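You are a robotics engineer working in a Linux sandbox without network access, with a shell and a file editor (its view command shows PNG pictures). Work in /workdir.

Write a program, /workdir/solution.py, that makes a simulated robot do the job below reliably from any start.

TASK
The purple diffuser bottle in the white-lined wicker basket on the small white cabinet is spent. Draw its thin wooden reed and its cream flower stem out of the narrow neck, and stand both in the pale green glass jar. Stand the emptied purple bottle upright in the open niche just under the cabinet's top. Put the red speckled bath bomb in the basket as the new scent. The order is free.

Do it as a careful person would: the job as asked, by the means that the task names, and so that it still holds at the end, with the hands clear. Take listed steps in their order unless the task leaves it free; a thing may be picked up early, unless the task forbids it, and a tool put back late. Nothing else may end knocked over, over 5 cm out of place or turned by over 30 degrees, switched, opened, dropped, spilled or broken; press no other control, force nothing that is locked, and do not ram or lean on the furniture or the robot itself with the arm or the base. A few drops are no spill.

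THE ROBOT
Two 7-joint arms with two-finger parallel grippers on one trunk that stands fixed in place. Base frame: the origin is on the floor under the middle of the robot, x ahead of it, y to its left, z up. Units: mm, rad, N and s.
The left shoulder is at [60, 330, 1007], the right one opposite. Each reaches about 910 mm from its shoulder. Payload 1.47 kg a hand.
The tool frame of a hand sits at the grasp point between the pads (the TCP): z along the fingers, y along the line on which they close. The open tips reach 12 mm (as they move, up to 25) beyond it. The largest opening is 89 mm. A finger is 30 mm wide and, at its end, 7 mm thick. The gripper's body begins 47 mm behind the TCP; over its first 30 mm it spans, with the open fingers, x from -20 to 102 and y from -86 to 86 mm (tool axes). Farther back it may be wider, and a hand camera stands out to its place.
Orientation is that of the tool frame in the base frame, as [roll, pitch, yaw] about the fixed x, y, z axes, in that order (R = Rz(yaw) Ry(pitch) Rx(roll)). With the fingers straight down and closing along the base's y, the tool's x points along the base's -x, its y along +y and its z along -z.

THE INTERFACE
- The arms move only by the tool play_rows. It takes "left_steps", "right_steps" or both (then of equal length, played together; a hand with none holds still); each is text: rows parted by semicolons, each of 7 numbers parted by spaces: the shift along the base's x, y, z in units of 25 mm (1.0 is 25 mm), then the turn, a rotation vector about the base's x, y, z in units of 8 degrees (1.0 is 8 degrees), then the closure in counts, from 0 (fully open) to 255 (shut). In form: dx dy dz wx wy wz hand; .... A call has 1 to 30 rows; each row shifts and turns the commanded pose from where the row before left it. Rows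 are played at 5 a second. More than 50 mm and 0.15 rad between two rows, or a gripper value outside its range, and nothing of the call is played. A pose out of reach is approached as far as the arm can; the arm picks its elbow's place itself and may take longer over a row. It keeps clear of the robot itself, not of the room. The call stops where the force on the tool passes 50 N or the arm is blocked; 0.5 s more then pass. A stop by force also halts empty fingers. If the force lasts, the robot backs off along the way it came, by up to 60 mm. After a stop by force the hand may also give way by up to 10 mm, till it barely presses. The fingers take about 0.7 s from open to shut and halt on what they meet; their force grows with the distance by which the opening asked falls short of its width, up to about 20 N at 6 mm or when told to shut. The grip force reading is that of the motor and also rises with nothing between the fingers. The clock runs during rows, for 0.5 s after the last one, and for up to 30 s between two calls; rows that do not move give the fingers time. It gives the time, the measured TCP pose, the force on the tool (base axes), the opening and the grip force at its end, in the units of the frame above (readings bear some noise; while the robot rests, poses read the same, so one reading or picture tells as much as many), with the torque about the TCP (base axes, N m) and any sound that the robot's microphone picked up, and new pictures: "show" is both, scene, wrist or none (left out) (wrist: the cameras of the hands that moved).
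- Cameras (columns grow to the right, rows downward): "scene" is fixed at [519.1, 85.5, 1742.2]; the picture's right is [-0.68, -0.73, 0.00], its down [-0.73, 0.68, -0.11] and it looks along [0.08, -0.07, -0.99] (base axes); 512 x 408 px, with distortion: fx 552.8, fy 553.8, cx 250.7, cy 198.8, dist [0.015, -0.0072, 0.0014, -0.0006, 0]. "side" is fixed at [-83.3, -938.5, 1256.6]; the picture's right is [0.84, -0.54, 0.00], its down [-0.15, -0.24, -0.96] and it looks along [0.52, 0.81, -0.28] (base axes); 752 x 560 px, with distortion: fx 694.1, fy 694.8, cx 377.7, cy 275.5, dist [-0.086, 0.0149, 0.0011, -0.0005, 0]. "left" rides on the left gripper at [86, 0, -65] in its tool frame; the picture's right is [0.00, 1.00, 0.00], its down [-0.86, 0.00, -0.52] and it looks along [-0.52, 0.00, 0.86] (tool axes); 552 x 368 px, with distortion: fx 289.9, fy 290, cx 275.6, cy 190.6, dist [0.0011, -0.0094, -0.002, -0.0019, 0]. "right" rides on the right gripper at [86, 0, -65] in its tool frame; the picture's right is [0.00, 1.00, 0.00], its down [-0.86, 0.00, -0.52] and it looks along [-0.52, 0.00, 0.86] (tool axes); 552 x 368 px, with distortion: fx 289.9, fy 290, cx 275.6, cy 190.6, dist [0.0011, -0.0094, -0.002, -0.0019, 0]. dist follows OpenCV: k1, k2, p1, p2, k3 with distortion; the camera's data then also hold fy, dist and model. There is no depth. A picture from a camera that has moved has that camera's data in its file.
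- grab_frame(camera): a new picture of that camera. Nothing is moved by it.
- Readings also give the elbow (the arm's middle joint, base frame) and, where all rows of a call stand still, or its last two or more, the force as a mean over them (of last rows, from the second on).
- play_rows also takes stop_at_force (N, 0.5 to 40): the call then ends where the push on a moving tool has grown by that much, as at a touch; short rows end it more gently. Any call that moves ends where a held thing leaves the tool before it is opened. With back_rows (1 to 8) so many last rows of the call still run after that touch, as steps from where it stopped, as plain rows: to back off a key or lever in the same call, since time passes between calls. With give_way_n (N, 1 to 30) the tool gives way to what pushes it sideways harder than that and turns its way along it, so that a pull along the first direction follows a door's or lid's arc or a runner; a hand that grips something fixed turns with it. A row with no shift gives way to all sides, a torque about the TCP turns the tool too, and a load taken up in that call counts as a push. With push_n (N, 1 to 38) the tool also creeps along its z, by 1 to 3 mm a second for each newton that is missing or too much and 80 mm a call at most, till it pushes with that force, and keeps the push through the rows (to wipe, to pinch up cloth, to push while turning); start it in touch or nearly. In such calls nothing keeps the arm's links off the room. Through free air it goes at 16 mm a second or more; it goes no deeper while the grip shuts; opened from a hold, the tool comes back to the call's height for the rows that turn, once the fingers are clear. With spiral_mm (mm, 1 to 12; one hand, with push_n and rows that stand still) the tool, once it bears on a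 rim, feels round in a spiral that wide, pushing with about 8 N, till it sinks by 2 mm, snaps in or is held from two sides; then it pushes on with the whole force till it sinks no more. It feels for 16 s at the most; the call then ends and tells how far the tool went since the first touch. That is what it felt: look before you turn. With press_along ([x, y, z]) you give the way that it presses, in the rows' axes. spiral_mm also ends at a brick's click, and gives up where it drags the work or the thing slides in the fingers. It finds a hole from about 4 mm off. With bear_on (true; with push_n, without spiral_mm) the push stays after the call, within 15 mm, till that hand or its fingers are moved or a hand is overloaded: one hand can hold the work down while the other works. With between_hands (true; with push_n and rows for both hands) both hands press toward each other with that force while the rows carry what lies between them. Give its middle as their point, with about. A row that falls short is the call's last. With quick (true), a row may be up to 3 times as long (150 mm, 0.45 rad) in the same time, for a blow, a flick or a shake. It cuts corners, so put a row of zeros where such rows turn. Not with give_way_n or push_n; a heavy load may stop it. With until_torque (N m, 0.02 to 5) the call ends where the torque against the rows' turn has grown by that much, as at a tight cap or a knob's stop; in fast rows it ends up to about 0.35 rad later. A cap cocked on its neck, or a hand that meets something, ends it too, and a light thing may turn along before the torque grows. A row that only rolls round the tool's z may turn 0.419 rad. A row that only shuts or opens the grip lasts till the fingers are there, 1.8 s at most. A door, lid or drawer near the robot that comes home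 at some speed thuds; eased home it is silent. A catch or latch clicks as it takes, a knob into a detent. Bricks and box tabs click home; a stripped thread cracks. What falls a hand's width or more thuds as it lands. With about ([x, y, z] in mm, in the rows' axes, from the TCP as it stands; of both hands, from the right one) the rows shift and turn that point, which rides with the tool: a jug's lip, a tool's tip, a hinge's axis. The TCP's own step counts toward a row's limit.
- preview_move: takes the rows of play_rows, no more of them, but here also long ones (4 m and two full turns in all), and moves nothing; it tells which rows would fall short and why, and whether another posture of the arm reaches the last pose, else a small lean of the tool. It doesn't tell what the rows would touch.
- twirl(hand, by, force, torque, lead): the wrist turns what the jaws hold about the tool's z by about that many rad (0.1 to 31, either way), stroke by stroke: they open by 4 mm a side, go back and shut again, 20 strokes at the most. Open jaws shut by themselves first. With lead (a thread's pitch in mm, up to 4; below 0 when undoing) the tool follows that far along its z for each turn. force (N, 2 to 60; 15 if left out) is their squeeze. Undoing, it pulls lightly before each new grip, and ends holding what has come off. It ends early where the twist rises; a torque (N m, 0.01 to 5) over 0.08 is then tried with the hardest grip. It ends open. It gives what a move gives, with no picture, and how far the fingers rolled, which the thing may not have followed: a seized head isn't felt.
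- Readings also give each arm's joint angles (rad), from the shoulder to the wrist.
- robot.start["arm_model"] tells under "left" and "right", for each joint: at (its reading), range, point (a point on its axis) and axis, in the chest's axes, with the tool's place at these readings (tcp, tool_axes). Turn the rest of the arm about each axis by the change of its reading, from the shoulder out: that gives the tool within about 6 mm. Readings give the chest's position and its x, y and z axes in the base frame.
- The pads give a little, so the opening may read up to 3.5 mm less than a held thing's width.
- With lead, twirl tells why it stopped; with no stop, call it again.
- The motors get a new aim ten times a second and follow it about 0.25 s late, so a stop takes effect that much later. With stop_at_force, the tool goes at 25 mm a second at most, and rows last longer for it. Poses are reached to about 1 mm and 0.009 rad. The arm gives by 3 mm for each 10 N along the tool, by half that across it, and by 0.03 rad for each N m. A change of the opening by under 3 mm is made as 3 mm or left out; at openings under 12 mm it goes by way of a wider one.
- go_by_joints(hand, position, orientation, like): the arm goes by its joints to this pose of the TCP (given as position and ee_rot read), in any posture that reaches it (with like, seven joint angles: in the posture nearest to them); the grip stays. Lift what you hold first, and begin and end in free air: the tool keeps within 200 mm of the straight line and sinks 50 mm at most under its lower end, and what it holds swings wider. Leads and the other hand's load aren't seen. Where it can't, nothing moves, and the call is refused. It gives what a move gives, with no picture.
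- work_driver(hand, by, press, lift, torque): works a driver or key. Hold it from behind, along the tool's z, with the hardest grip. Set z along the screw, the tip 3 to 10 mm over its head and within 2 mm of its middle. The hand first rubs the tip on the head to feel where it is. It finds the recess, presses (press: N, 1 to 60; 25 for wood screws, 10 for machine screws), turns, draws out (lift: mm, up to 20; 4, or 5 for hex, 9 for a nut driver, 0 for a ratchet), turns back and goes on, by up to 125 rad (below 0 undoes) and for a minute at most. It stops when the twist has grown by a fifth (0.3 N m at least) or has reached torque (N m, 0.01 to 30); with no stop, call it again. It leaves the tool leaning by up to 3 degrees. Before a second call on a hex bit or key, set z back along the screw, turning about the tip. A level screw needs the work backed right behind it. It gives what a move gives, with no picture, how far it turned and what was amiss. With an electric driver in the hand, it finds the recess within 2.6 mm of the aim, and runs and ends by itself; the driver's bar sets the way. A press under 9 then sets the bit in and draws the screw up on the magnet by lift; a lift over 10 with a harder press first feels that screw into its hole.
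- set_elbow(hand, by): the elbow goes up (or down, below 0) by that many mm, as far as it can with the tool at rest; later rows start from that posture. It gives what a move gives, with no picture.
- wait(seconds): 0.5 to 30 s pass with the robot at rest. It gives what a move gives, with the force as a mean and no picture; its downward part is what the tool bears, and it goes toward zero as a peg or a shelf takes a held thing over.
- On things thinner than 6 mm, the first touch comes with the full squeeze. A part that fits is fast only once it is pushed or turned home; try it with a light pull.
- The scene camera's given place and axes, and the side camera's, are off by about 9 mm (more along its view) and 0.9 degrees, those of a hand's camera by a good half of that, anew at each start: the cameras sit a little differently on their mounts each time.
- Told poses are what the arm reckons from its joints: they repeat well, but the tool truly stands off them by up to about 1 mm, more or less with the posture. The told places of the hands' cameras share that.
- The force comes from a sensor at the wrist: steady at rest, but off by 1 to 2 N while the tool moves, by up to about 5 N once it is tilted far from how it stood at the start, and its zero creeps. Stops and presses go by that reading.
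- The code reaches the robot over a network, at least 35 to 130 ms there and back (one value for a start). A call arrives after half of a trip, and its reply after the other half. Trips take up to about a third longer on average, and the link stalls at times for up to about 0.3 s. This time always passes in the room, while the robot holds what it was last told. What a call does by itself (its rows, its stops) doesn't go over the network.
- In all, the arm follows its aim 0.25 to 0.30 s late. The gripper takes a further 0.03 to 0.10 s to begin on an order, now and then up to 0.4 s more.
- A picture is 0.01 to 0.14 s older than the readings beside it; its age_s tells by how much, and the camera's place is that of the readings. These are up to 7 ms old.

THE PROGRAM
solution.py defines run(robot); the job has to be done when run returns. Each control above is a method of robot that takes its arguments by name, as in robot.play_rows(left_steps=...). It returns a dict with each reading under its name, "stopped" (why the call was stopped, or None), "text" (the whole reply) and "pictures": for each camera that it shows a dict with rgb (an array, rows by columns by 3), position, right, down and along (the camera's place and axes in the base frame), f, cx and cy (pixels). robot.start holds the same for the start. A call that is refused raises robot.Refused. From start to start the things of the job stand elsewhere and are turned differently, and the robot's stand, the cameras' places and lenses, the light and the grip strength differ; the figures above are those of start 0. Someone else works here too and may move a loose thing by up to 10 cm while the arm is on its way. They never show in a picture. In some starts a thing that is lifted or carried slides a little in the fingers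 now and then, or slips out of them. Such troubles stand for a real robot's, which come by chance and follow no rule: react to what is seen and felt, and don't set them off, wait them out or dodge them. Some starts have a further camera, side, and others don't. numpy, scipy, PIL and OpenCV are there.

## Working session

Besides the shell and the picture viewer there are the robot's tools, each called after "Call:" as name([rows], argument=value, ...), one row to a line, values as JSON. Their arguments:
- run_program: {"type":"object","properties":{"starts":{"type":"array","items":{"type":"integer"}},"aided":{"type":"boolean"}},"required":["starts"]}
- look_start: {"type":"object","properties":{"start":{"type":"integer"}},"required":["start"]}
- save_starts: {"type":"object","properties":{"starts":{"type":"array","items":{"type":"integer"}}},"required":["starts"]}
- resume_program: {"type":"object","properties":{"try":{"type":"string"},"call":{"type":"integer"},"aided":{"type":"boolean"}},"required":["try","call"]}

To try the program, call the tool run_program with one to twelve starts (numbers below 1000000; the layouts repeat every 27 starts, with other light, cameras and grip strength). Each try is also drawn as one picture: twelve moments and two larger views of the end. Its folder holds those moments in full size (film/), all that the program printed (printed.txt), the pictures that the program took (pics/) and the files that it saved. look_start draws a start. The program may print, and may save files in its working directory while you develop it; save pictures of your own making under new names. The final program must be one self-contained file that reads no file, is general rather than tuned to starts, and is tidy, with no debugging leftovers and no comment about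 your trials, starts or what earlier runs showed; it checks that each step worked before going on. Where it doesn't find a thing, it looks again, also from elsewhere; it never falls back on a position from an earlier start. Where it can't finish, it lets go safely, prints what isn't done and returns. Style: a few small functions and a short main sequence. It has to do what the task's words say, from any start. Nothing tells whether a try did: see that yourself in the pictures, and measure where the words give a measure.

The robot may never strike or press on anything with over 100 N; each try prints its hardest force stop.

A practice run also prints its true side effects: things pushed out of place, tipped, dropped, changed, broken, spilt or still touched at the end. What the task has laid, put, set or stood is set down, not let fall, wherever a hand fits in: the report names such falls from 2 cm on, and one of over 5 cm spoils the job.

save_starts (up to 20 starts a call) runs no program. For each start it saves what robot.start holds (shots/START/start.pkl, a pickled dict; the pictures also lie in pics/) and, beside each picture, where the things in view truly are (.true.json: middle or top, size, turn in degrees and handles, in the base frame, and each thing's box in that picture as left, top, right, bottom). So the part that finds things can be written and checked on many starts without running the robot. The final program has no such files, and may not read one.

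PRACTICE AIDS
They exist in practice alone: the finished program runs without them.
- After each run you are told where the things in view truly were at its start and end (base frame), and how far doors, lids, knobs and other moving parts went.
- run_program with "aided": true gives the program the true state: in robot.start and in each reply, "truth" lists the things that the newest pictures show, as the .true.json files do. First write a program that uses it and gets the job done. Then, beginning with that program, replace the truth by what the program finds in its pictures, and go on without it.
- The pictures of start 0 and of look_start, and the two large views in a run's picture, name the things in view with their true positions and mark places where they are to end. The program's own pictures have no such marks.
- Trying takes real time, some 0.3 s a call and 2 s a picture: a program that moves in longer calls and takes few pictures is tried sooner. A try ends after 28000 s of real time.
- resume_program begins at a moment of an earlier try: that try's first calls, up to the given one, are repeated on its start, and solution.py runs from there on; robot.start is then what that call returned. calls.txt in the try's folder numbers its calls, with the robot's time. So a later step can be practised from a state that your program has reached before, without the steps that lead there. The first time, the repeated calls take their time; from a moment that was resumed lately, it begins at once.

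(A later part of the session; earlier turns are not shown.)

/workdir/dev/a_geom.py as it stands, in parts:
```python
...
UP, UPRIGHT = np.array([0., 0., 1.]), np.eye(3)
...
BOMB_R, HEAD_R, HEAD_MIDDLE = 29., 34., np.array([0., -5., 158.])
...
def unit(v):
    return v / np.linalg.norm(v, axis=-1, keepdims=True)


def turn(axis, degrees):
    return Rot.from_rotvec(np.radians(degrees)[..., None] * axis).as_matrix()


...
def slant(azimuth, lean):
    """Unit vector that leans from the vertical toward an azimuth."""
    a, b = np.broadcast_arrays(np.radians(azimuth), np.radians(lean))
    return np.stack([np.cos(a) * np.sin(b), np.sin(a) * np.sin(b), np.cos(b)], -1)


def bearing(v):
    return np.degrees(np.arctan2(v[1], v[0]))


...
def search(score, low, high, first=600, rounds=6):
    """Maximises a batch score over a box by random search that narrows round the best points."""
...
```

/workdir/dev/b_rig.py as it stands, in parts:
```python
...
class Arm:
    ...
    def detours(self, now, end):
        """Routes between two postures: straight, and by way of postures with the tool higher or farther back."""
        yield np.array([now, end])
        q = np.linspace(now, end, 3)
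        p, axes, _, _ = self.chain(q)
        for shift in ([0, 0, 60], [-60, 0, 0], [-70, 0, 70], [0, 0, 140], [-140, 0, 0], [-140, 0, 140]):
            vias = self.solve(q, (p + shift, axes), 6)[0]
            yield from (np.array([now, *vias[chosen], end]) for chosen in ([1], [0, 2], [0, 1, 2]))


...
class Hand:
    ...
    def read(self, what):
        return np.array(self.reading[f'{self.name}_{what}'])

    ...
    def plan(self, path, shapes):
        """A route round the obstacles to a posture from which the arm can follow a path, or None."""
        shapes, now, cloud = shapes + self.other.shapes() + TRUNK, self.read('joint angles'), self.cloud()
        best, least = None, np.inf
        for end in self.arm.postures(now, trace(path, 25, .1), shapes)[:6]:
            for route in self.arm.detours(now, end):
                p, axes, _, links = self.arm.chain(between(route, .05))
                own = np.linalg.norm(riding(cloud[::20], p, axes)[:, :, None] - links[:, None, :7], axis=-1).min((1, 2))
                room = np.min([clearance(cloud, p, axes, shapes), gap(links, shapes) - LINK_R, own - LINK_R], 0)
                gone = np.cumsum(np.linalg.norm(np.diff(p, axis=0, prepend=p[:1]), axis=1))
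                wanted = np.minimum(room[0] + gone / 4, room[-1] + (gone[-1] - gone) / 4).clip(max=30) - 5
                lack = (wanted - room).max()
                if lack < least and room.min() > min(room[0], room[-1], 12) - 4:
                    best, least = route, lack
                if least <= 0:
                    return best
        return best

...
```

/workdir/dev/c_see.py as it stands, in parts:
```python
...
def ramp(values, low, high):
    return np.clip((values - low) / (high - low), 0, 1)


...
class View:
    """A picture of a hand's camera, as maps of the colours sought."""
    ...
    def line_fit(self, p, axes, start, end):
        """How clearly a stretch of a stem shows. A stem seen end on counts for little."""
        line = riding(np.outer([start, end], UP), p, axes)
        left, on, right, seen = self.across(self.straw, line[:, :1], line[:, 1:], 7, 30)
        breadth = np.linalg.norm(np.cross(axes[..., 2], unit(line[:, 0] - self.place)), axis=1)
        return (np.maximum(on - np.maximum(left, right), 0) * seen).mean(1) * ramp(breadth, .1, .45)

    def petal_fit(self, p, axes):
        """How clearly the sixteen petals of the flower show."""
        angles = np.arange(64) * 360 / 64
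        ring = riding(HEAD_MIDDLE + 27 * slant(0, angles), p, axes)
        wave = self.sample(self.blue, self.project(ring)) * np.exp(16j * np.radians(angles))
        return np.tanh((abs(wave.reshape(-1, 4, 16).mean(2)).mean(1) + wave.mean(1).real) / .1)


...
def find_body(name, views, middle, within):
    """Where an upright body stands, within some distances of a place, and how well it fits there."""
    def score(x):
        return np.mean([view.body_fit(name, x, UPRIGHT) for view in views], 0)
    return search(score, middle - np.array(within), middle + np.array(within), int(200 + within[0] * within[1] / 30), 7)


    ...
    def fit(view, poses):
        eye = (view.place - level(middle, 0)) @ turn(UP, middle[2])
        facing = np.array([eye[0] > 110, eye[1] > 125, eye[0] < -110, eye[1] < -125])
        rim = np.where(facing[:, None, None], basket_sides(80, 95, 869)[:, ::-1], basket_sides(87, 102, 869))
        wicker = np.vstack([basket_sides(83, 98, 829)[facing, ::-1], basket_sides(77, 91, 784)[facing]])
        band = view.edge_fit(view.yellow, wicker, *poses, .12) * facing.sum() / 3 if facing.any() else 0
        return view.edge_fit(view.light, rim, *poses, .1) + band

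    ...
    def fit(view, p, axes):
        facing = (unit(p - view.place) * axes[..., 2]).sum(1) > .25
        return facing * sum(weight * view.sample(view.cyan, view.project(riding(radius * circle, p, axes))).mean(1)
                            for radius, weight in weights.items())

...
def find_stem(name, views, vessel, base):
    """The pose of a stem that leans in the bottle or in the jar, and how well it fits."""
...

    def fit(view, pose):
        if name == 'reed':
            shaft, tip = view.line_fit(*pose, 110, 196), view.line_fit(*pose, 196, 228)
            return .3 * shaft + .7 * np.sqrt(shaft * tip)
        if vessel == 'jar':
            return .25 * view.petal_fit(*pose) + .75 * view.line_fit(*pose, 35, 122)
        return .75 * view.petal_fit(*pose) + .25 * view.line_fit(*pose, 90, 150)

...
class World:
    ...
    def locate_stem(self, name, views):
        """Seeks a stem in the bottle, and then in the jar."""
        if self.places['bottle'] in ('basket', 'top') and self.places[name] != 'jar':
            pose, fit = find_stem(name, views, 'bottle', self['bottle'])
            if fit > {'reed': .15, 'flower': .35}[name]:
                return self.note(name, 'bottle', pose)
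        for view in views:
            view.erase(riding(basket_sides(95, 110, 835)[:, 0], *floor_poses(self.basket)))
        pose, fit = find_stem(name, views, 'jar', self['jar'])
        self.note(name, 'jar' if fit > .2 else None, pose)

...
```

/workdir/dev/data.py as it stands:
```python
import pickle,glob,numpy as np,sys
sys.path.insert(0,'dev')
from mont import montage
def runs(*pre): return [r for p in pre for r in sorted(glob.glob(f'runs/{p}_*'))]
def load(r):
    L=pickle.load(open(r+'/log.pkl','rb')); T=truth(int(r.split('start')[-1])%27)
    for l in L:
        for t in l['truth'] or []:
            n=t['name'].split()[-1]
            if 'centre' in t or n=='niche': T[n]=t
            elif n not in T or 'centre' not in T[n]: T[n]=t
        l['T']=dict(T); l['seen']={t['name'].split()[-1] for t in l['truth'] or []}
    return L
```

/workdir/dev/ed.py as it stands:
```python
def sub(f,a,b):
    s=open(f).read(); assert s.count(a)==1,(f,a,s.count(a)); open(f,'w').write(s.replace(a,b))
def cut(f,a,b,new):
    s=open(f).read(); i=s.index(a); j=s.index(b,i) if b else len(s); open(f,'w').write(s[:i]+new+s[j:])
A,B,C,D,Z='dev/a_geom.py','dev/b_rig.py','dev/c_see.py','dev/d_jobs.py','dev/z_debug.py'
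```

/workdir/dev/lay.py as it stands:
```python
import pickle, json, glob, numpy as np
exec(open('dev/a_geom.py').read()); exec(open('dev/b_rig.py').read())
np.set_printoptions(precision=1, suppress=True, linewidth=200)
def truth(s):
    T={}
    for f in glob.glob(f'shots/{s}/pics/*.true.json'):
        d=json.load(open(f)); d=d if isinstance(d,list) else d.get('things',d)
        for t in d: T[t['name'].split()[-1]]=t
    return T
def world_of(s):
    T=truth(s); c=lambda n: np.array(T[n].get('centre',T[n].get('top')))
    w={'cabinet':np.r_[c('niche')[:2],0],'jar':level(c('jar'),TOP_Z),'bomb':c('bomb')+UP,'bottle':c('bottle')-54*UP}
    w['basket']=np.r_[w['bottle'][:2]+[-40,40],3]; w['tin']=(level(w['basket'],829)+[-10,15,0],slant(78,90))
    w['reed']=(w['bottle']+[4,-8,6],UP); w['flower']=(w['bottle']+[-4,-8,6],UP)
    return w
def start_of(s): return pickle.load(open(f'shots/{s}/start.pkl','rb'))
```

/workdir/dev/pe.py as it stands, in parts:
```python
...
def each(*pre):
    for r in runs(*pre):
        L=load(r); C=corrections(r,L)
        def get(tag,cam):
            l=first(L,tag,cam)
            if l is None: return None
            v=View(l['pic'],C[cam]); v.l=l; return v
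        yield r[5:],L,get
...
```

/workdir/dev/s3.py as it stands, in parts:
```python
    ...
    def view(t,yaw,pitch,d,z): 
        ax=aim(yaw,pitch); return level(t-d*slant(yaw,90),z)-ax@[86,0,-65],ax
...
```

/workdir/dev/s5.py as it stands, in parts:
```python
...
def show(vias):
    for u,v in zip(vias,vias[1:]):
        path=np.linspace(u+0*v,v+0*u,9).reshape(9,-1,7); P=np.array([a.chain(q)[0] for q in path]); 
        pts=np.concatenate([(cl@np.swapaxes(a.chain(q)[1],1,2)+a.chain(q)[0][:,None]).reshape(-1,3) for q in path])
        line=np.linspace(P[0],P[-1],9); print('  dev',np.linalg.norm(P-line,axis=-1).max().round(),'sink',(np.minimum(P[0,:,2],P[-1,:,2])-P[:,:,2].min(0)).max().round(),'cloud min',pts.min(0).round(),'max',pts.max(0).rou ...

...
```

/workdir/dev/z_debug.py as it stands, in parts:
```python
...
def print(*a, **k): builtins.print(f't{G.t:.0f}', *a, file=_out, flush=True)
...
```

```bash
cd /workdir; cat > dev/t4.py <<'EOF'
exec(open('dev/pe.py').read())
import time
def pairs():
    for r,L,get in each('008'):
        for tag in ('flower survey','flower pre'):
            vs=[get(tag,'left'),get(tag,'right')]; yield r,tag,vs,vs[0].l['T']
    for r in runs('009'):
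        L=pickle.load(open(r+'/log.pkl','rb'))
        for i in (2,4)+((8,12) if '50' in r else ()):
            yield r[5:],L[i]['tag'],[View(l['pic'],L[-1]['hands'][l['cam']][4]) for l in L[i:i+2]],{t['name'].split()[-1]:t for t in L[i]['truth']}
def find2(name, views, vessel, base, mode):
    floor, mouth, mouth_r, floor_r, least, most = {'bottle': (6, 106, 9.5, 19, 0, 19), 'jar': (4, 74, 27, 26, 24, 39)}[vessel]
    def poses(x):
        azimuth, lean, slack, aside, spin = x.T
        axes = turn(slant(azimuth + 90, 90), lean) @ turn(UP, spin)
        rest = base + mouth * UP + (mouth_r - slack[..., None]) * slant(azimuth + aside, 90)
        return rest - (mouth - floor) / axes[..., 2:, 2] * axes[..., 2], axes
    def score(x):
        pose = poses(x)
        excess = np.maximum(np.hypot(*(pose[0] - base)[:, :2].T) - floor_r, 0)
        pet=[v.petal_fit(*pose) for v in views]; line=np.mean([v.line_fit(*pose, 90, 150) for v in views],0)
        if mode=='mean': s=.75*np.mean(pet,0)+.25*line
        if mode=='max': s=.6*np.max(pet,0)+.4*line
        if mode=='face':
            f=[ramp(abs((unit(pose[0]+150*UP-v.place)*pose[1][...,1]).sum(1)),.25,.5) for v in views]
            s=.6*np.max(np.multiply(pet,f),0)+.4*line
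        if mode=='face2':
            f=[ramp(abs((unit(pose[0]+150*UP-v.place)*pose[1][...,1]).sum(1)),.25,.5) for v in views]
            s=.6*np.max(np.multiply(pet,f),0)+.4*line-.004*x[:,1]
        return s - .03 * excess
    x = search(score, [-180, least, 0, -60, -180], [180, most, 7, 60, 180], 4000 if name == 'reed' else 15000)[0]
    within = np.array([180 / (1 + x[1]), 3, 3, 20, 180])
    x, best = max((search(score, x - k * within, x + k * within, 3000, 8) for k in (1, .15)), key=lambda found: found[1])
    return poses(x), best
for r,tag,vs,T in pairs():
    b,_=find_body('bottle',vs,np.array(T['bottle']['centre'])-54*UP,[12,12,0])
    out=[]
    for mode in ('mean','max','face','face2'):
        o=''
        for rep in range(2):
            (p,A),fit=find2('flower',vs,'bottle',b,mode); h=p+A@HEAD_MIDDLE-b
            o+=f'[{h[0]:3.0f}{h[1]:4.0f} s{bearing(A[:,0]):4.0f} l{np.degrees(np.arccos(A[2,2])):2.0f} {fit:.2f}]'
        out.append(o)
    print(r[4:],tag[-6:],' | '.join(out),flush=True)
EOF
OMP_NUM_THREADS=1 python3 dev/t4.py
```

```text
start1 survey [ -4 -12 s  -6 l 0 0.52][ -6 -16 s -23 l 2 0.53] | [ -8 -16 s -21 l 6 0.75][ -7 -16 s -22 l 6 0.75] | [ -7 -16 s -22 l 6 0.75][ -7 -16 s -22 l 5 0.75] | [ -7 -16 s -21 l 5 0.73][ -7 -16 s -20 l 5 0.73]
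start1 er pre [ -6 -15 s -19 l 4 0.65][ -6 -15 s -19 l 4 0.64] | [ -7 -15 s -20 l 4 0.74][ -7 -15 s -22 l 5 0.75] | [ -7 -15 s -21 l 4 0.75][ -7 -15 s -22 l 5 0.75] | [ -7 -15 s -21 l 4 0.74][ -7 -15 s -21 l 4 0.74]
start15 survey [ -4 -14 s -20 l 1 0.54][ -4 -14 s -19 l 2 0.55] | [ -5 -14 s -21 l 1 0.76][ -5 -14 s -20 l 1 0.76] | [ -5 -14 s -21 l 1 0.76][ -5 -14 s -20 l 1 0.76] | [ -5 -14 s -21 l 0 0.76][ -5 -14 s -21 l 0 0.76]
start15 er pre [ -4 -15 s -19 l 3 0.61][ -5 -15 s -20 l 2 0.60] | [ -5 -14 s -20 l 1 0.76][ -6 -14 s -21 l 1 0.75] | [ -5 -14 s -20 l 1 0.76][ -5 -14 s -20 l 1 0.76] | [ -6 -14 s -20 l 1 0.75][ -5 -14 s -20 l 1 0.75]
start2 survey [ -5 -14 s -18 l 2 0.50][ -5 -14 s -19 l 2 0.50] | [ -6 -14 s -21 l 2 0.67][ -6 -14 s -21 l 2 0.67] | [ -6 -14 s -21 l 2 0.67][ -6 -14 s -21 l 2 0.67] | [ -6 -14 s -22 l 2 0.66][ -6 -14 s -21 l 2 0.66]
start2 er pre [ -6 -14 s -17 l 2 0.60][ -6 -14 s -17 l 2 0.60] | [ -7 -15 s -20 l 3 0.71][ -7 -15 s -21 l 2 0.71] | [ -7 -15 s -22 l 3 0.71][ -7 -14 s -21 l 2 0.71] | [ -7 -14 s -22 l 2 0.70][ -7 -14 s -22 l 2 0.70]
start23 survey [ -5 -15 s -22 l 1 0.38][ -5 -15 s -22 l 0 0.38] | [ -5 -15 s -20 l 1 0.46][ -5 -15 s -19 l 1 0.46] | [ -5 -15 s -19 l 2 0.46][ -5 -15 s -21 l 2 0.45] | [ -5 -15 s -20 l 2 0.45][ -5 -15 s -20 l 1 0.46]
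start23 er pre [ -4 -14 s -19 l 3 0.60][ -5 -14 s -18 l 3 0.60] | [ -5 -14 s -20 l 2 0.69][ -5 -14 s -21 l 2 0.69] | [ -5 -14 s -21 l 3 0.69][ -5 -14 s -19 l 2 0.69] | [ -5 -14 s -21 l 2 0.68][ -5 -14 s -21 l 2 0.68]
start4 survey [ -4 -13 s -19 l 1 0.57][ -4 -13 s -19 l 0 0.57] | [ -4 -13 s -21 l 0 0.71][ -4 -12 s -21 l 1 0.71] | [ -4 -12 s -21 l 2 0.72][ -4 -12 s -22 l 1 0.72] | [ -4 -12 s -20 l 1 0.72][ -4 -13 s -20 l 0 0.71]
start4 er pre [ -5 -13 s -16 l 1 0.68][ -5 -13 s -17 l 1 0.68] | [ -5 -13 s -20 l 1 0.77][ -4 -13 s -20 l 0 0.76] | [ -5 -13 s -21 l 1 0.77][ -5 -13 s -20 l 1 0.77] | [ -4 -12 s -22 l 1 0.76][ -4 -13 s -20 l 0 0.76]
start5 survey [ -5 -14 s -17 l 1 0.47][ -5 -14 s -17 l 1 0.47] | [ -6 -15 s -21 l 3 0.70][ -6 -15 s -20 l 2 0.69] | [ -6 -15 s -20 l 3 0.70][ -6 -15 s -20 l 2 0.70] | [ -6 -15 s -20 l 2 0.69][ -6 -15 s -20 l 2 0.69]
start5 er pre [ -4 -15 s -19 l 2 0.57][ -4 -15 s -19 l 2 0.58] | [ -6 -14 s -20 l 2 0.74][ -6 -15 s -20 l 3 0.74] | [ -6 -15 s -20 l 3 0.74][ -6 -15 s -22 l 3 0.73] | [ -6 -14 s -22 l 3 0.72][ -6 -14 s -20 l 2 0.73]
start27 survey [ -3 -16 s -20 l 3 0.59][ -3 -16 s -22 l 3 0.59] | [ -4 -16 s -21 l 4 0.79][ -4 -16 s -22 l 5 0.80] | [ -4 -16 s -21 l 5 0.80][ -3 -16 s -22 l 4 0.80] | [ -3 -16 s -21 l 3 0.77][ -3 -16 s -22 l 4 0.78]
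start27 flower [ -2 -14 s -16 l 3 0.68][ -2 -14 s -16 l 2 0.68] | [ -2 -15 s -21 l 4 0.78][ -2 -15 s -21 l 4 0.78] | [ -2 -15 s -21 l 3 0.78][ -2 -15 s -20 l 4 0.77] | [ -2 -15 s -21 l 3 0.77][ -2 -15 s -20 l 3 0.75]
start50 survey [ -2 -14 s -35 l 3 0.53][ -1 -14 s -35 l 3 0.53] | [ -2 -16 s -22 l 4 0.69][ -3 -16 s -23 l 7 0.76] | [ -2 -17 s -23 l 7 0.76][ -3 -17 s -23 l 7 0.75] | [ -2 -17 s -23 l 7 0.73][ -3 -17 s -23 l 7 0.73]
start50 flower [ -2 -14 s  -7 l 3 0.55][ -1 -13 s  -5 l 1 0.54] | [ -4 -18 s -22 l 6 0.67][ -4 -18 s -22 l 6 0.67] | [ -3 -18 s -20 l 6 0.64][ -4 -18 s -21 l 6 0.65] | [ -4 -18 s -23 l 6 0.64][ -4 -18 s -21 l 3 0.59]
start50 flower [ -1 -12 s  -6 l 2 0.58][ -1 -13 s  -5 l 1 0.58] | [ -4 -17 s -22 l 5 0.67][ -3 -17 s -21 l 6 0.67] | [ -4 -17 s -23 l 6 0.68][ -4 -17 s -23 l 6 0.68] | [ -3 -17 s -23 l 5 0.66][ -4 -17 s -23 l 5 0.66]
start50 flower [ -2 -13 s  -8 l 2 0.59][ -2 -13 s  -6 l 1 0.57] | [ -4 -17 s -24 l 5 0.67][ -4 -17 s -24 l 6 0.68] | [ -4 -17 s -24 l 6 0.68][ -4 -17 s -22 l 6 0.67] | [ -4 -17 s -23 l 5 0.66][ -4 -17 s -23 l 5 0.65]
```

```bash
cd /workdir; cat dev/ed.py; cat > dev/e1.py <<'EOF'
exec(open('dev/ed.py').read())
cut(C,"    def fit(view, pose):\n        if name == 'reed':\n            shaft","    x = search(score, [-180, least",'''    def fit(pose):
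        if name == 'reed':
            shaft, tip = (np.array([view.line_fit(*pose, *part) for view in views]) for part in ((110, 196), (196, 228)))
            return (.3 * shaft + .7 * np.sqrt(shaft * tip)).mean(0)
        petals = np.max([view.petal_fit(*pose) for view in views], 0)
        shaft = np.mean([view.line_fit(*pose, *((35, 122) if vessel == 'jar' else (90, 150))) for view in views], 0)
        return .25 * petals + .75 * shaft if vessel == 'jar' else petals * (.5 + .5 * shaft)

    def score(x):
        pose = poses(x)
        return fit(pose) - .03 * np.maximum(np.hypot(*(pose[0] - base)[:, :2].T) - floor_r, 0)
''')
EOF
python3 dev/e1.py; sed -n '/^def find_stem/,/^def find_held/p' dev/c_see.py
cat > dev/t4.py <<'EOF'
exec(open('dev/pe.py').read())
def pairs():
    for r,L,get in each('008'):
        for tag in ('flower survey','flower pre','reed survey','reed pre','bottle survey'):
            vs=[get(tag,'left'),get(tag,'right')]
            if None not in vs: yield r,tag,vs,vs[0].l['T']
    for r in runs('009'):
        L=pickle.load(open(r+'/log.pkl','rb'))
        for i in (2,4)+((8,22,30,43,45,47) if '50' in r else (10,12,18)):
            yield r[5:],L[i]['tag']+str(i),[View(l['pic'],L[-1]['hands'][l['cam']][4]) for l in L[i:i+2]],{t['name'].split()[-1]:t for l in L[:i+2] for t in l['truth']}
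for r,tag,vs,T in pairs():
    b,_=find_body('bottle',vs,np.array(T['bottle']['centre'])-54*UP,[12,12,0]); o=''
    for rep in range(2):
        (p,A),fit=find_stem('flower',vs,'bottle',b); h=p+A@[0,-5,96]-T['flower']['centre']
        o+=f'[{h[0]:4.0f}{h[1]:5.0f} s{bearing(A[:,0]):4.0f} l{np.degrees(np.arccos(A[2,2])):2.0f} {fit:.2f}]'
    print(r[4:],tag,o,T['flower']['yaw'],T['flower']['tilt'],flush=True)
EOF
export OMP_NUM_THREADS=1; (DIAG=1 python3 dev/fake.py 12 > v/f12.txt 2>&1 &) ; python3 dev/t4.py; sleep 20; cut -c1-330 v/f12.txt | head -40
```

```text
def sub(f,a,b):
    s=open(f).read(); assert s.count(a)==1,(f,a,s.count(a)); open(f,'w').write(s.replace(a,b))
def cut(f,a,b,new):
    s=open(f).read(); i=s.index(a); j=s.index(b,i) if b else len(s); open(f,'w').write(s[:i]+new+s[j:])
A,B,C,D,Z='dev/a_geom.py','dev/b_rig.py','dev/c_see.py','dev/d_jobs.py','dev/z_debug.py'
def find_stem(name, views, vessel, base):
    """The pose of a stem that leans in the bottle or in the jar, and how well it fits."""
    floor, mouth, mouth_r, floor_r, least, most = {'bottle': (6, 106, 9.5, 19, 0, 19), 'jar': (4, 74, 27, 26, 24, 39)}[vessel]

    def poses(x):
        azimuth, lean, slack, aside, spin = x.T
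        axes = turn(slant(azimuth + 90, 90), lean) @ turn(UP, spin)
        rest = base + mouth * UP + (mouth_r - slack[..., None]) * slant(azimuth + aside, 90)
        return rest - (mouth - floor) / axes[..., 2:, 2] * axes[..., 2], axes

    def fit(pose):
        if name == 'reed':
            shaft, tip = (np.array([view.line_fit(*pose, *part) for view in views]) for part in ((110, 196), (196, 228)))
            return (.3 * shaft + .7 * np.sqrt(shaft * tip)).mean(0)
        petals = np.max([view.petal_fit(*pose) for view in views], 0)
        shaft = np.mean([view.line_fit(*pose, *((35, 122) if vessel == 'jar' else (90, 150))) for view in views], 0)
        return .25 * petals + .75 * shaft if vessel == 'jar' else petals * (.5 + .5 * shaft)

    def score(x):
        pose = poses(x)
        return fit(pose) - .03 * np.maximum(np.hypot(*(pose[0] - base)[:, :2].T) - floor_r, 0)
    x = search(score, [-180, least, 0, -60, -180], [180, most, 7, 60, 180], 4000 if name == 'reed' else 15000)[0]
    within = np.array([180 / (1 + x[1]), 3, 3, 20, 180])
    x, best = max((search(score, x - k * within, x + k * within, 3000, 8) for k in (1, .15)), key=lambda found: found[1])
    return poses(x), best


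def find_held(hand, views, before=None):
start1 flower survey [  -1    3 s -20 l 6 0.68][  -1    2 s -21 l 5 0.69] -20.0 2
start1 flower pre [  -1    1 s -21 l 4 0.68][  -1    2 s -21 l 4 0.68] -20.0 2
start1 reed survey [  89  233 s-117 l11 0.19][  80  226 s  -0 l13 0.24] 91.0 34
start1 reed pre [  88  215 s  13 l 3 0.43][  88  216 s   3 l 9 0.43] 91.0 34
start1 bottle survey [  82  234 s-177 l10 0.17][  83  235 s-176 l11 0.17] 90.0 34
start15 flower survey [  -4   -1 s -21 l 1 0.70][  -4   -1 s -21 l 1 0.70] -20.0 2
start15 flower pre [  -2   -0 s -21 l 1 0.69][  -2    0 s -21 l 2 0.70] -20.0 2
start15 reed survey [ 116  145 s 180 l11 0.17][ 117  148 s-180 l11 0.17] -62.0 34
start15 reed pre [ 123  144 s  55 l12 0.40][ 122  143 s  52 l 5 0.38] -62.0 34
start15 bottle survey [ 114  141 s 175 l 9 0.14][ 115  143 s 176 l 9 0.14] -61.0 33
start2 flower survey [  -1   -0 s -21 l 2 0.58][  -2   -0 s -21 l 2 0.58] -20.0 2
start2 flower pre [   0   -0 s -22 l 3 0.62][   1   -1 s -23 l 3 0.61] -20.0 2
start2 reed survey [ 125  166 s 175 l12 0.17][ 127  168 s 174 l13 0.16] -95.0 34
start2 reed pre [ 138  167 s  16 l 9 0.35][ 134  165 s  58 l10 0.34] -95.0 34
start2 bottle survey [ 107  149 s 179 l11 0.14][ 106  151 s-180 l10 0.14] -123.0 32
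start23 flower survey [  -2   -1 s -19 l 1 0.34][  -1   -1 s -20 l 1 0.34] -20.0 2
start23 flower pre [   1    1 s -21 l 3 0.62][   0    0 s -20 l 2 0.62] -20.0 2
start23 reed survey [ -16  125 s-176 l10 0.18][ -15  133 s-132 l 5 0.17] -42.0 34
start23 reed pre [  -5  123 s  23 l10 0.30][   5  127 s 111 l11 0.30] -42.0 34
start23 bottle survey [ -30  122 s-176 l13 0.13][ -32  113 s -71 l 1 0.12] 9.0 32
start4 flower survey [   3    6 s 159 l 7 0.60][  -2   -3 s -21 l 1 0.64] -20.0 2
start4 flower pre [  -1   -1 s -20 l 1 0.70][  -1   -1 s -20 l 0 0.69] -20.0 2
start4 reed survey [  98  113 s -46 l10 0.20][ 102  121 s-146 l 9 0.20] -67.0 34
start4 reed pre [ 100  105 s  52 l11 0.46][ 104  113 s  -1 l11 0.41] -67.0 34
start4 bottle survey [  84  100 s 175 l12 0.17][  84   95 s-176 l12 0.18] -94.0 32
start5 flower survey [  -2   -0 s -21 l 3 0.62][  -2   -1 s -21 l 2 0.62] -20.0 2
start5 flower pre [  -2    1 s -20 l 3 0.67][  -2    1 s -20 l 2 0.67] -20.0 2
start5 reed survey [ 126  162 s  -8 l11 0.22][ 127  163 s  -8 l11 0.21] -71.0 34
start5 reed pre [ 133  154 s  28 l12 0.51][ 132  154 s  43 l 4 0.46] -71.0 34
start5 bottle survey [ 128  158 s 176 l12 0.17][ 127  158 s 178 l11 0.17] -76.0 34
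start27 survey2 [   5   -2 s -21 l 4 0.74][   5   -2 s -21 l 4 0.74] -20.0 2
start27 fetch_flower4 [   4   -1 s -20 l 4 0.72][   3   -1 s -19 l 3 0.69] -20.0 2
start27 survey10 [ 107  121 s-160 l10 0.18][ 103  123 s-157 l 9 0.19] -54.0 34
start27 fetch_reed12 [ 100  102 s -28 l11 0.47][  98  101 s -33 l 3 0.46] -54.0 34
start27 survey18 [  98  110 s -28 l10 0.13][  99  110 s -29 l10 0.13] -54.0 34
start50 survey2 [   6   -3 s -21 l 7 0.67][   8   -3 s -23 l 7 0.69] -20.0 2
start50 fetch_flower4 [   5   -3 s -21 l 6 0.57][   5   -3 s -21 l 7 0.57] -20.0 2
start50 fetch_flower8 [   6   -4 s -23 l 6 0.61][   7   -4 s -23 l 6 0.61] -20.0 2
start50 survey22 [   4   -5 s -10 l17 0.42][   4   -4 s -10 l17 0.41] -10.0 16
start50 survey30 [   6   -7 s  -7 l17 0.50][   4   -6 s  -6 l17 0.50] -5.0 15
start50 survey43 [  -4    2 s  46 l 1 0.44][  -4    2 s  46 l 1 0.44] -49.0 15
start50 survey45 [  -4    0 s  52 l 0 0.43][  -4    0 s  52 l 0 0.43] -49.0 15
start50 fetch_flower47 [   4    5 s 102 l14 0.39][   4    5 s 102 l14 0.39] -49.0 15
```

```bash
cd /workdir; cat > dev/e1.py <<'EOF'
exec(open('dev/ed.py').read())
sub(C,"""        petals = np.max([view.petal_fit(*pose) for view in views], 0)
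""","""        petals = np.array([view.petal_fit(*pose) for view in views])
        petals = petals.max(0) + .4 * petals.min(0)
""")
sub(C,'''        """How clearly the sixteen petals of the flower show."""''','''        """How clearly the sixteen petals of the flower show. Seen edge on, they tell nothing."""''')
sub(C,"""        return np.tanh((abs(wave.reshape(-1, 4, 16).mean(2)).mean(1) + wave.mean(1).real) / .1)
""","""        facing = abs((unit(ring.mean(1) - self.place) * axes[..., 1]).sum(1))
        return np.tanh((abs(wave.reshape(-1, 4, 16).mean(2)).mean(1) + wave.mean(1).real) / .1) * ramp(facing, .3, .55)
""")
sub(C,"{'reed': .15, 'flower': .35}","{'reed': .15, 'flower': .28}")
EOF
python3 dev/e1.py; export OMP_NUM_THREADS=1; python3 dev/t4.py | cut -c1-120 | awk '{printf "%s%s", $0, (NR%2? "   ||   ":"\n")}';  cut -c1-330 v/f12.txt | head -30
```

```text
start1 flower survey [   1    2 s -23 l 7 0.69][  -1    2 s -21 l 5 0.69] -20.0 2   ||   start1 flower pre [  -0    2 s -21 l 5 0.69][  -0    1 s -21 l 4 0.69] -20.0 2
start1 reed survey [  88  227 s -53 l 7 0.19][  88  225 s -44 l13 0.20] 91.0 34   ||   start1 reed pre [  85  217 s -17 l16 0.45][  86  216 s -16 l15 0.44] 91.0 34
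start1 bottle survey [  87  225 s -64 l 2 0.12][  84  232 s -71 l 8 0.12] 90.0 34   ||   start15 flower survey [  -4   -1 s -21 l 1 0.70][  -4   -1 s -21 l 1 0.70] -20.0 2
start15 flower pre [  -2   -0 s -21 l 1 0.69][  -2    0 s -21 l 2 0.70] -20.0 2   ||   start15 reed survey [ 113  146 s -66 l 4 0.17][ 118  149 s -56 l 8 0.18] -62.0 34
start15 reed pre [ 117  140 s  27 l15 0.41][ 119  139 s  28 l16 0.42] -62.0 34   ||   start15 bottle survey [ 115  135 s -65 l12 0.12][ 113  140 s -65 l 3 0.11] -61.0 33
start2 flower survey [  -1   -0 s -21 l 2 0.58][  -2   -0 s -21 l 2 0.58] -20.0 2   ||   start2 flower pre [  -0   -0 s -22 l 3 0.62][   1   -0 s -23 l 3 0.61] -20.0 2
start2 reed survey [ 122  167 s -69 l 7 0.15][ 120  163 s -79 l 8 0.15] -95.0 34   ||   start2 reed pre [ 139  167 s  22 l 9 0.35][ 126  158 s -24 l15 0.37] -95.0 34
start2 bottle survey [ 108  138 s -66 l 3 0.10][ 109  139 s -64 l 1 0.10] -123.0 32   ||   start23 flower survey [  -2   -1 s -18 l 1 0.34][  -1   -1 s -20 l 1 0.34] -20.0 2
start23 flower pre [   1    1 s -21 l 3 0.62][   0    0 s -20 l 2 0.62] -20.0 2   ||   start23 reed survey [ -12  126 s -61 l13 0.15][ -17  126 s -57 l14 0.22] -42.0 34
start23 reed pre [  -9  125 s -75 l12 0.28][  -2  129 s 104 l11 0.29] -42.0 34   ||   start23 bottle survey [ -32  113 s -70 l 0 0.13][ -31  114 s -69 l 2 0.13] 9.0 32
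start4 flower survey [   3    6 s 159 l 7 0.60][  -2   -3 s -21 l 0 0.64] -20.0 2   ||   start4 flower pre [  -1   -1 s -20 l 1 0.70][  -1   -1 s -20 l 0 0.69] -20.0 2
start4 reed survey [ 100  114 s -50 l 8 0.20][ 101  114 s -51 l 7 0.20] -67.0 34   ||   start4 reed pre [ 101  104 s  48 l11 0.40][  96  103 s -24 l15 0.43] -67.0 34
start4 bottle survey [  85   93 s -74 l10 0.11][  83   87 s -72 l 9 0.11] -94.0 32   ||   start5 flower survey [  -2   -0 s -21 l 3 0.62][  -2   -1 s -21 l 2 0.62] -20.0 2
start5 flower pre [  -2    1 s -20 l 3 0.67][  -1    1 s -21 l 3 0.67] -20.0 2   ||   start5 reed survey [ 134  160 s -47 l 7 0.19][ 132  161 s -46 l 7 0.19] -71.0 34
start5 reed pre [ 130  155 s  31 l11 0.50][ 130  155 s  32 l11 0.49] -71.0 34   ||   start5 bottle survey [ 126  154 s -64 l12 0.13][ 129  149 s -63 l 0 0.12] -76.0 34
start27 survey2 [   5   -2 s -21 l 4 0.74][   5   -2 s -21 l 4 0.74] -20.0 2   ||   start27 fetch_flower4 [   6   -1 s -22 l 4 0.72][   3   -0 s -19 l 4 0.69] -20.0 2
start27 survey10 [ 102  115 s -71 l 8 0.17][  96  117 s -73 l 8 0.17] -54.0 34   ||   start27 fetch_reed12 [ 100  110 s-170 l 6 0.40][ 110  112 s  28 l12 0.46] -54.0 34
start27 survey18 [  93  112 s -84 l 3 0.12][  92  113 s -83 l 2 0.12] -54.0 34   ||   start50 survey2 [   6   -3 s -21 l 7 0.67][   8   -3 s -22 l 7 0.69] -20.0 2
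start50 fetch_flower4 [   6   -3 s -22 l 7 0.58][   7   -4 s -23 l 6 0.59] -20.0 2   ||   start50 fetch_flower8 [   6   -4 s -23 l 6 0.61][   6   -5 s -23 l 6 0.61] -20.0 2
start50 survey22 [   0   -2 s -86 l 8 0.28][   4   -5 s -17 l15 0.37] -10.0 16   ||   start50 survey30 [   3   -8 s -13 l14 0.39][   6   -7 s -15 l15 0.37] -5.0 15
start50 survey43 [   4    4 s  97 l12 0.41][   5    5 s  98 l13 0.41] -49.0 15   ||   start50 survey45 [  -3   -4 s -54 l13 0.43][  -3   -4 s -52 l17 0.46] -49.0 15
start50 fetch_flower47 [   4    5 s 104 l14 0.43][   4    5 s 103 l15 0.43] -49.0 15   ||   
```

```bash
cd /workdir; sleep 30; ps aux | grep fake | head; cut -c1-330 v/f12.txt | head -30
```

```text
agent     4720  0.0  0.0   4320  2640 ?        S    14:15   0:00 grep fake
```

```bash
cd /workdir; sleep 90; ps aux | grep fake | head -1; cut -c1-330 v/f12.txt | head -30
```

```text
agent     4740  0.0  0.0   4320  2648 ?        S    14:17   0:00 grep fake
FAIL put_bomb right [ 749.  -104.5  878.8] [-0.5  0.9  0.9  1.8 -0.4  0.  -0.3] goal [ 467.6   -4.1 1082.2] [60. 25.  0.] ends 87 stretch [303, 266]
    [-1.4  0.6  1.9  2.5 -0.6 -0.1 -0.1] [1.] hand [ 14.  30.  70. 118.] links 71.0 own 138.0
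    [-1.4  0.6  2.   2.6 -0.3 -0.1 -0.3] [1.] hand [ 14.  24.  65. 111. 110.] links 71.0 own 137.0
    [-1.4  0.6  2.   2.6 -0.3 -0.1 -0.4] [1.] hand [ 14.  24.  65. 112. 110.] links 71.0 own 137.0
FAIL back_off right [ 749.  -104.5  878.8] [-0.5  0.9  0.9  1.8 -0.4  0.  -0.3] goal [ 520. -195. 1120.] [22. 30.  0.] ends 74 stretch [285]
    [ 0.5 -0.6 -0.2  2.6  0.2  0.  -0.3] [1.] hand [ 14.  -3.  13.  61. 131. 166.] links 71.0 own 154.0
    [ 0.5 -0.6 -0.1  2.6  0.3  0.  -0.4] [1.] hand [ 14.  -2.  13.  60. 132. 166.] links 71.0 own 154.0
    [ 0.4 -0.5 -0.1  2.6  0.4  0.  -0.4] [1.] hand [ 14.  -1.  13.  59. 132. 166.] links 71.0 own 154.0
FAIL put_bomb right [ 749.  -104.5  878.8] [-0.5  0.9  0.9  1.8 -0.4  0.  -0.3] goal [ 467.6   -4.1 1082.2] [60. 25.  0.] ends 93 stretch [303, 266]
    [-1.4  0.6  1.9  2.5 -0.6 -0.1 -0.1] [1.] hand [ 14.  30.  70. 118.] links 71.0 own 138.0
    [-1.4  0.6  2.   2.6 -0.3 -0.1 -0.3] [1.] hand [ 14.  24.  65. 111. 110.] links 71.0 own 137.0
    [-1.4  0.6  2.   2.6 -0.3 -0.1 -0.4] [1.] hand [ 14.  24.  65. 112. 110.] links 71.0 own 137.0
FAIL back_off right [ 749.  -104.5  878.8] [-0.5  0.9  0.9  1.8 -0.4  0.  -0.3] goal [ 520. -195. 1120.] [22. 30.  0.] ends 81 stretch [285]
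    [ 0.5 -0.6 -0.2  2.6  0.2  0.  -0.3] [1.] hand [ 14.  -3.  13.  61. 131. 166.] links 71.0 own 154.0
    [ 0.4 -0.5 -0.1  2.6  0.3  0.  -0.4] [1.] hand [ 14.  -2.  13.  60. 132. 166.] links 71.0 own 154.0
    [ 0.4 -0.5 -0.1  2.6  0.4  0.  -0.4] [1.] hand [ 14.  -1.  13.  59. 132. 166.] links 71.0 own 154.0
FAIL put_bomb right [ 749.  -104.5  878.8] [-0.5  0.9  0.9  1.8 -0.4  0.  -0.3] goal [ 467.6   -4.1 1082.2] [60. 25.  0.] ends 92 stretch [303, 266]
    [-1.4  0.6  1.9  2.5 -0.6 -0.1 -0.1] [1.] hand [ 14.  30.  70. 118.] links 71.0 own 138.0
    [-1.4  0.6  2.   2.6 -0.3 -0.1 -0.3] [1.] hand [ 14.  24.  65. 111. 110.] links 71.0 own 137.0
    [-1.4  0.6  2.   2.6 -0.3 -0.1 -0.4] [1.] hand [ 14.  24.  65. 112. 110.] links 71.0 own 137.0
FAIL back_off right [ 749.  -104.5  878.8] [-0.5  0.9  0.9  1.8 -0.4  0.  -0.3] goal [ 520. -195. 1120.] [22. 30.  0.] ends 80 stretch [285]
    [ 0.5 -0.6 -0.2  2.6  0.2  0.  -0.3] [1.] hand [ 14.  -2.  13.  60. 131. 166.] links 71.0 own 154.0
    [ 0.4 -0.5 -0.1  2.6  0.3  0.  -0.4] [1.] hand [ 14.  -2.  13.  60. 132. 166.] links 71.0 own 154.0
    [ 0.4 -0.5 -0.1  2.6  0.4  0.  -0.4] [1.] hand [ 14.  -1.  13.  59. 132. 166.] links 71.0 own 154.0
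FAIL put_bomb right [ 749.  -104.5  878.8] [-0.5  0.9  0.9  1.8 -0.4  0.  -0.3] goal [ 467.6   -4.1 1082.2] [60. 25.  0.] ends 89 stretch [303, 266]
    [-1.4  0.6  1.9  2.5 -0.6 -0.1 -0.1] [1.] hand [ 14.  30.  70. 118.] links 71.0 own 138.0
    [-1.4  0.6  2.   2.6 -0.3 -0.1 -0.3] [1.] hand [ 14.  24.  65. 111. 110.] links 71.0 own 137.0
    [-1.4  0.6  2.   2.6 -0.3 -0.1 -0.4] [1.] hand [ 14.  24.  65. 112. 110.] links 71.0 own 137.0
FAIL back_off right [ 749.  -104.5  878.8] [-0.5  0.9  0.9  1.8 -0.4  0.  -0.3] goal [ 520. -195. 1120.] [22. 30.  0.] ends 72 stretch [285]
    [ 0.5 -0.6 -0.1  2.6  0.2  0.  -0.3] [1.] hand [ 14.  -2.  13.  60. 131. 166.] links 71.0 own 154.0
```

```bash
cd /workdir; cat > dev/e1.py <<'EOF'
exec(open('dev/ed.py').read())
sub(B,"""        for shift in ([0, 0, 60], [-60, 0, 0], [-70, 0, 70], [0, 0, 140], [-140, 0, 0], [-140, 0, 140]):
""","""        for shift in ([0, 0, 60], -60 * axes[..., 2], [-60, 0, 0], [-70, 0, 70], [0, 0, 140], -130 * axes[..., 2],
                      [-140, 0, 0], [-140, 0, 140], [-30, 60, 60], [-30, -60, 60]):
""")
sub(B,"min(room[0], room[-1], 12) - 4","min(room[0], room[-1], 7) - 4")
sub(B,'by way of postures with the tool higher or farther back.','by way of postures with the tool higher, farther back or aside.')
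EOF
python3 dev/e1.py; export OMP_NUM_THREADS=1; (timeout 560 python3 dev/fake.py 12 17 18 19 20 > v/f1.txt 2>&1 &) ; timeout 560 python3 dev/fake.py 21 22 24 25 7 > v/f2.txt 2>&1; sleep 5; cut -c1-700 v/f1.txt v/f2.txt
```

```text
12 | [740  45] | 78s t203 c131 p30 rad36 | flower az 150 | (reed leans -90) | reed az -15 | [put_bottle r c0.6 L3.5] | pickr 2 | placer 1 | placel 7 | bomb drop -1 by left | OK
      fetch_flower:load-basket=6 fetch_reed:load-basket=6 put_bottle:hands-=8 fetch_bomb:rhand-room=3 fetch_bomb:rhand-cabinet=1 fetch_bomb:rhand-reed=0 put_bomb:lhand-basket=5 put_bomb:hands-=10 put_bomb:load-tin=5
17 | [740  45] | 75s t206 c133 p30 rad36 | flower az 150 | (reed leans 124) | reed az 105 | [put_bottle r c0.8 L3.8] | pickr 9 | placer -2 | placel 7 | [put_bomb l c0.9 L4.2] | bomb drop -4 by left | OK
      fetch_flower:load-basket=6 fetch_reed:load-basket=6 put_bottle:hands-=8 fetch_bomb:rhand-cabinet=6 put_bomb:lhand-basket=2 put_bomb:hands-=9
18 | [740  45] | 76s t198 c128 p30 rad33 | flower az 180 | (reed leans -36) | reed az -135 | pickr 14 | placer -3 | placel 7 | bomb drop -1 by left | OK
      fetch_flower:load-basket=6 fetch_reed:load-basket=6 put_bottle:hands-=8 put_bomb:lhand-basket=4 put_bomb:hands-=9 put_bomb:load-tin=5
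19 | [740  45] | 79s t216 c139 p30 rad41 | flower az -135 | (reed leans -29) | [put_reed l c1.0 L6.2] | reed az 165 | [put_bottle r c0.6 L3.5] | [survey r c1.0 L3.5] | pickr 7 | placer 1 | placel 7 | bomb drop -3 by left | OK
      fetch_flower:load-basket=6 fetch_reed:load-basket=6 put_bottle:hands-=8 put_bomb:lhand-basket=4 put_bomb:hands-=10
21 | [740  -5] | 84s t199 c129 p30 rad33 | flower az -150 | (reed leans 101) | reed az 0 | [survey r c0.8 L3.8] | pickr 13 | placer 2 | placel 7 | bomb drop -1 by left | OK
      fetch_flower:load-basket=6 survey~:rlimit-=0 fetch_reed:load-basket=6 put_bottle:hands-=8 put_bomb:lhand-basket=5 put_bomb:hands-=10
22 | [690  95] | 73s t219 c141 p30 rad39 | flower az 150 | (reed leans -48) | reed az -30 | pickr 4 | placer 1 | placel 8 | bomb drop -3 by left | OK
      fetch_flower:load-basket=6 fetch_reed:load-basket=6 put_bottle:hands-=8 fetch_bomb:rhand-room=3 fetch_bomb:rhand-cabinet=3 fetch_bomb:rhand-reed=0 fetch_bomb~:rhand-reed=-0 put_bomb:lhand-basket=3 put_bomb:hands-=9
24 | [740  45] | 76s t206 c133 p30 rad36 | flower az -165 | (reed leans -61) | reed az -105 | [put_bottle r c0.8 L3.5] | pickr 10 | placer 1 | placel 6 | bomb drop -4 by left | OK
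      fetch_flower:load-basket=6 fetch_reed:load-basket=6 put_bottle:hands-=8 put_bomb:lhand-basket=3 put_bomb:hands-=10
25 | [740  -5] | 68s t188 c122 p30 rad32 | flower az 150 | (reed leans -122) | reed az 30 | [put_bottle r c0.8 L3.7] | pickr 10 | placer 2 | placel 7 | bomb drop -3 by left | OK
      fetch_flower:load-basket=6 fetch_reed:load-basket=6 put_bottle:hands-=8 put_bomb:lhand-basket=2 put_bomb:hands-=10 put_bomb:load-tin=5
7 | [690  45] | 56s t185 c119 p29 rad33 | flower az 180 | (reed leans 45) | reed az -105 | pickr 3 | placer 7 | [put_bomb r c0.8 L5.5] | bomb drop -1 by right | OK
      fetch_flower:load-basket=6 fetch_reed:load-basket=6 put_bottle:hands-=8 fetch_bomb:rhand-room=5 fetch_bomb:rhand-cabinet=4 fetch_bomb:rhand-basket=6 put_bomb:rhand-basket=5
```

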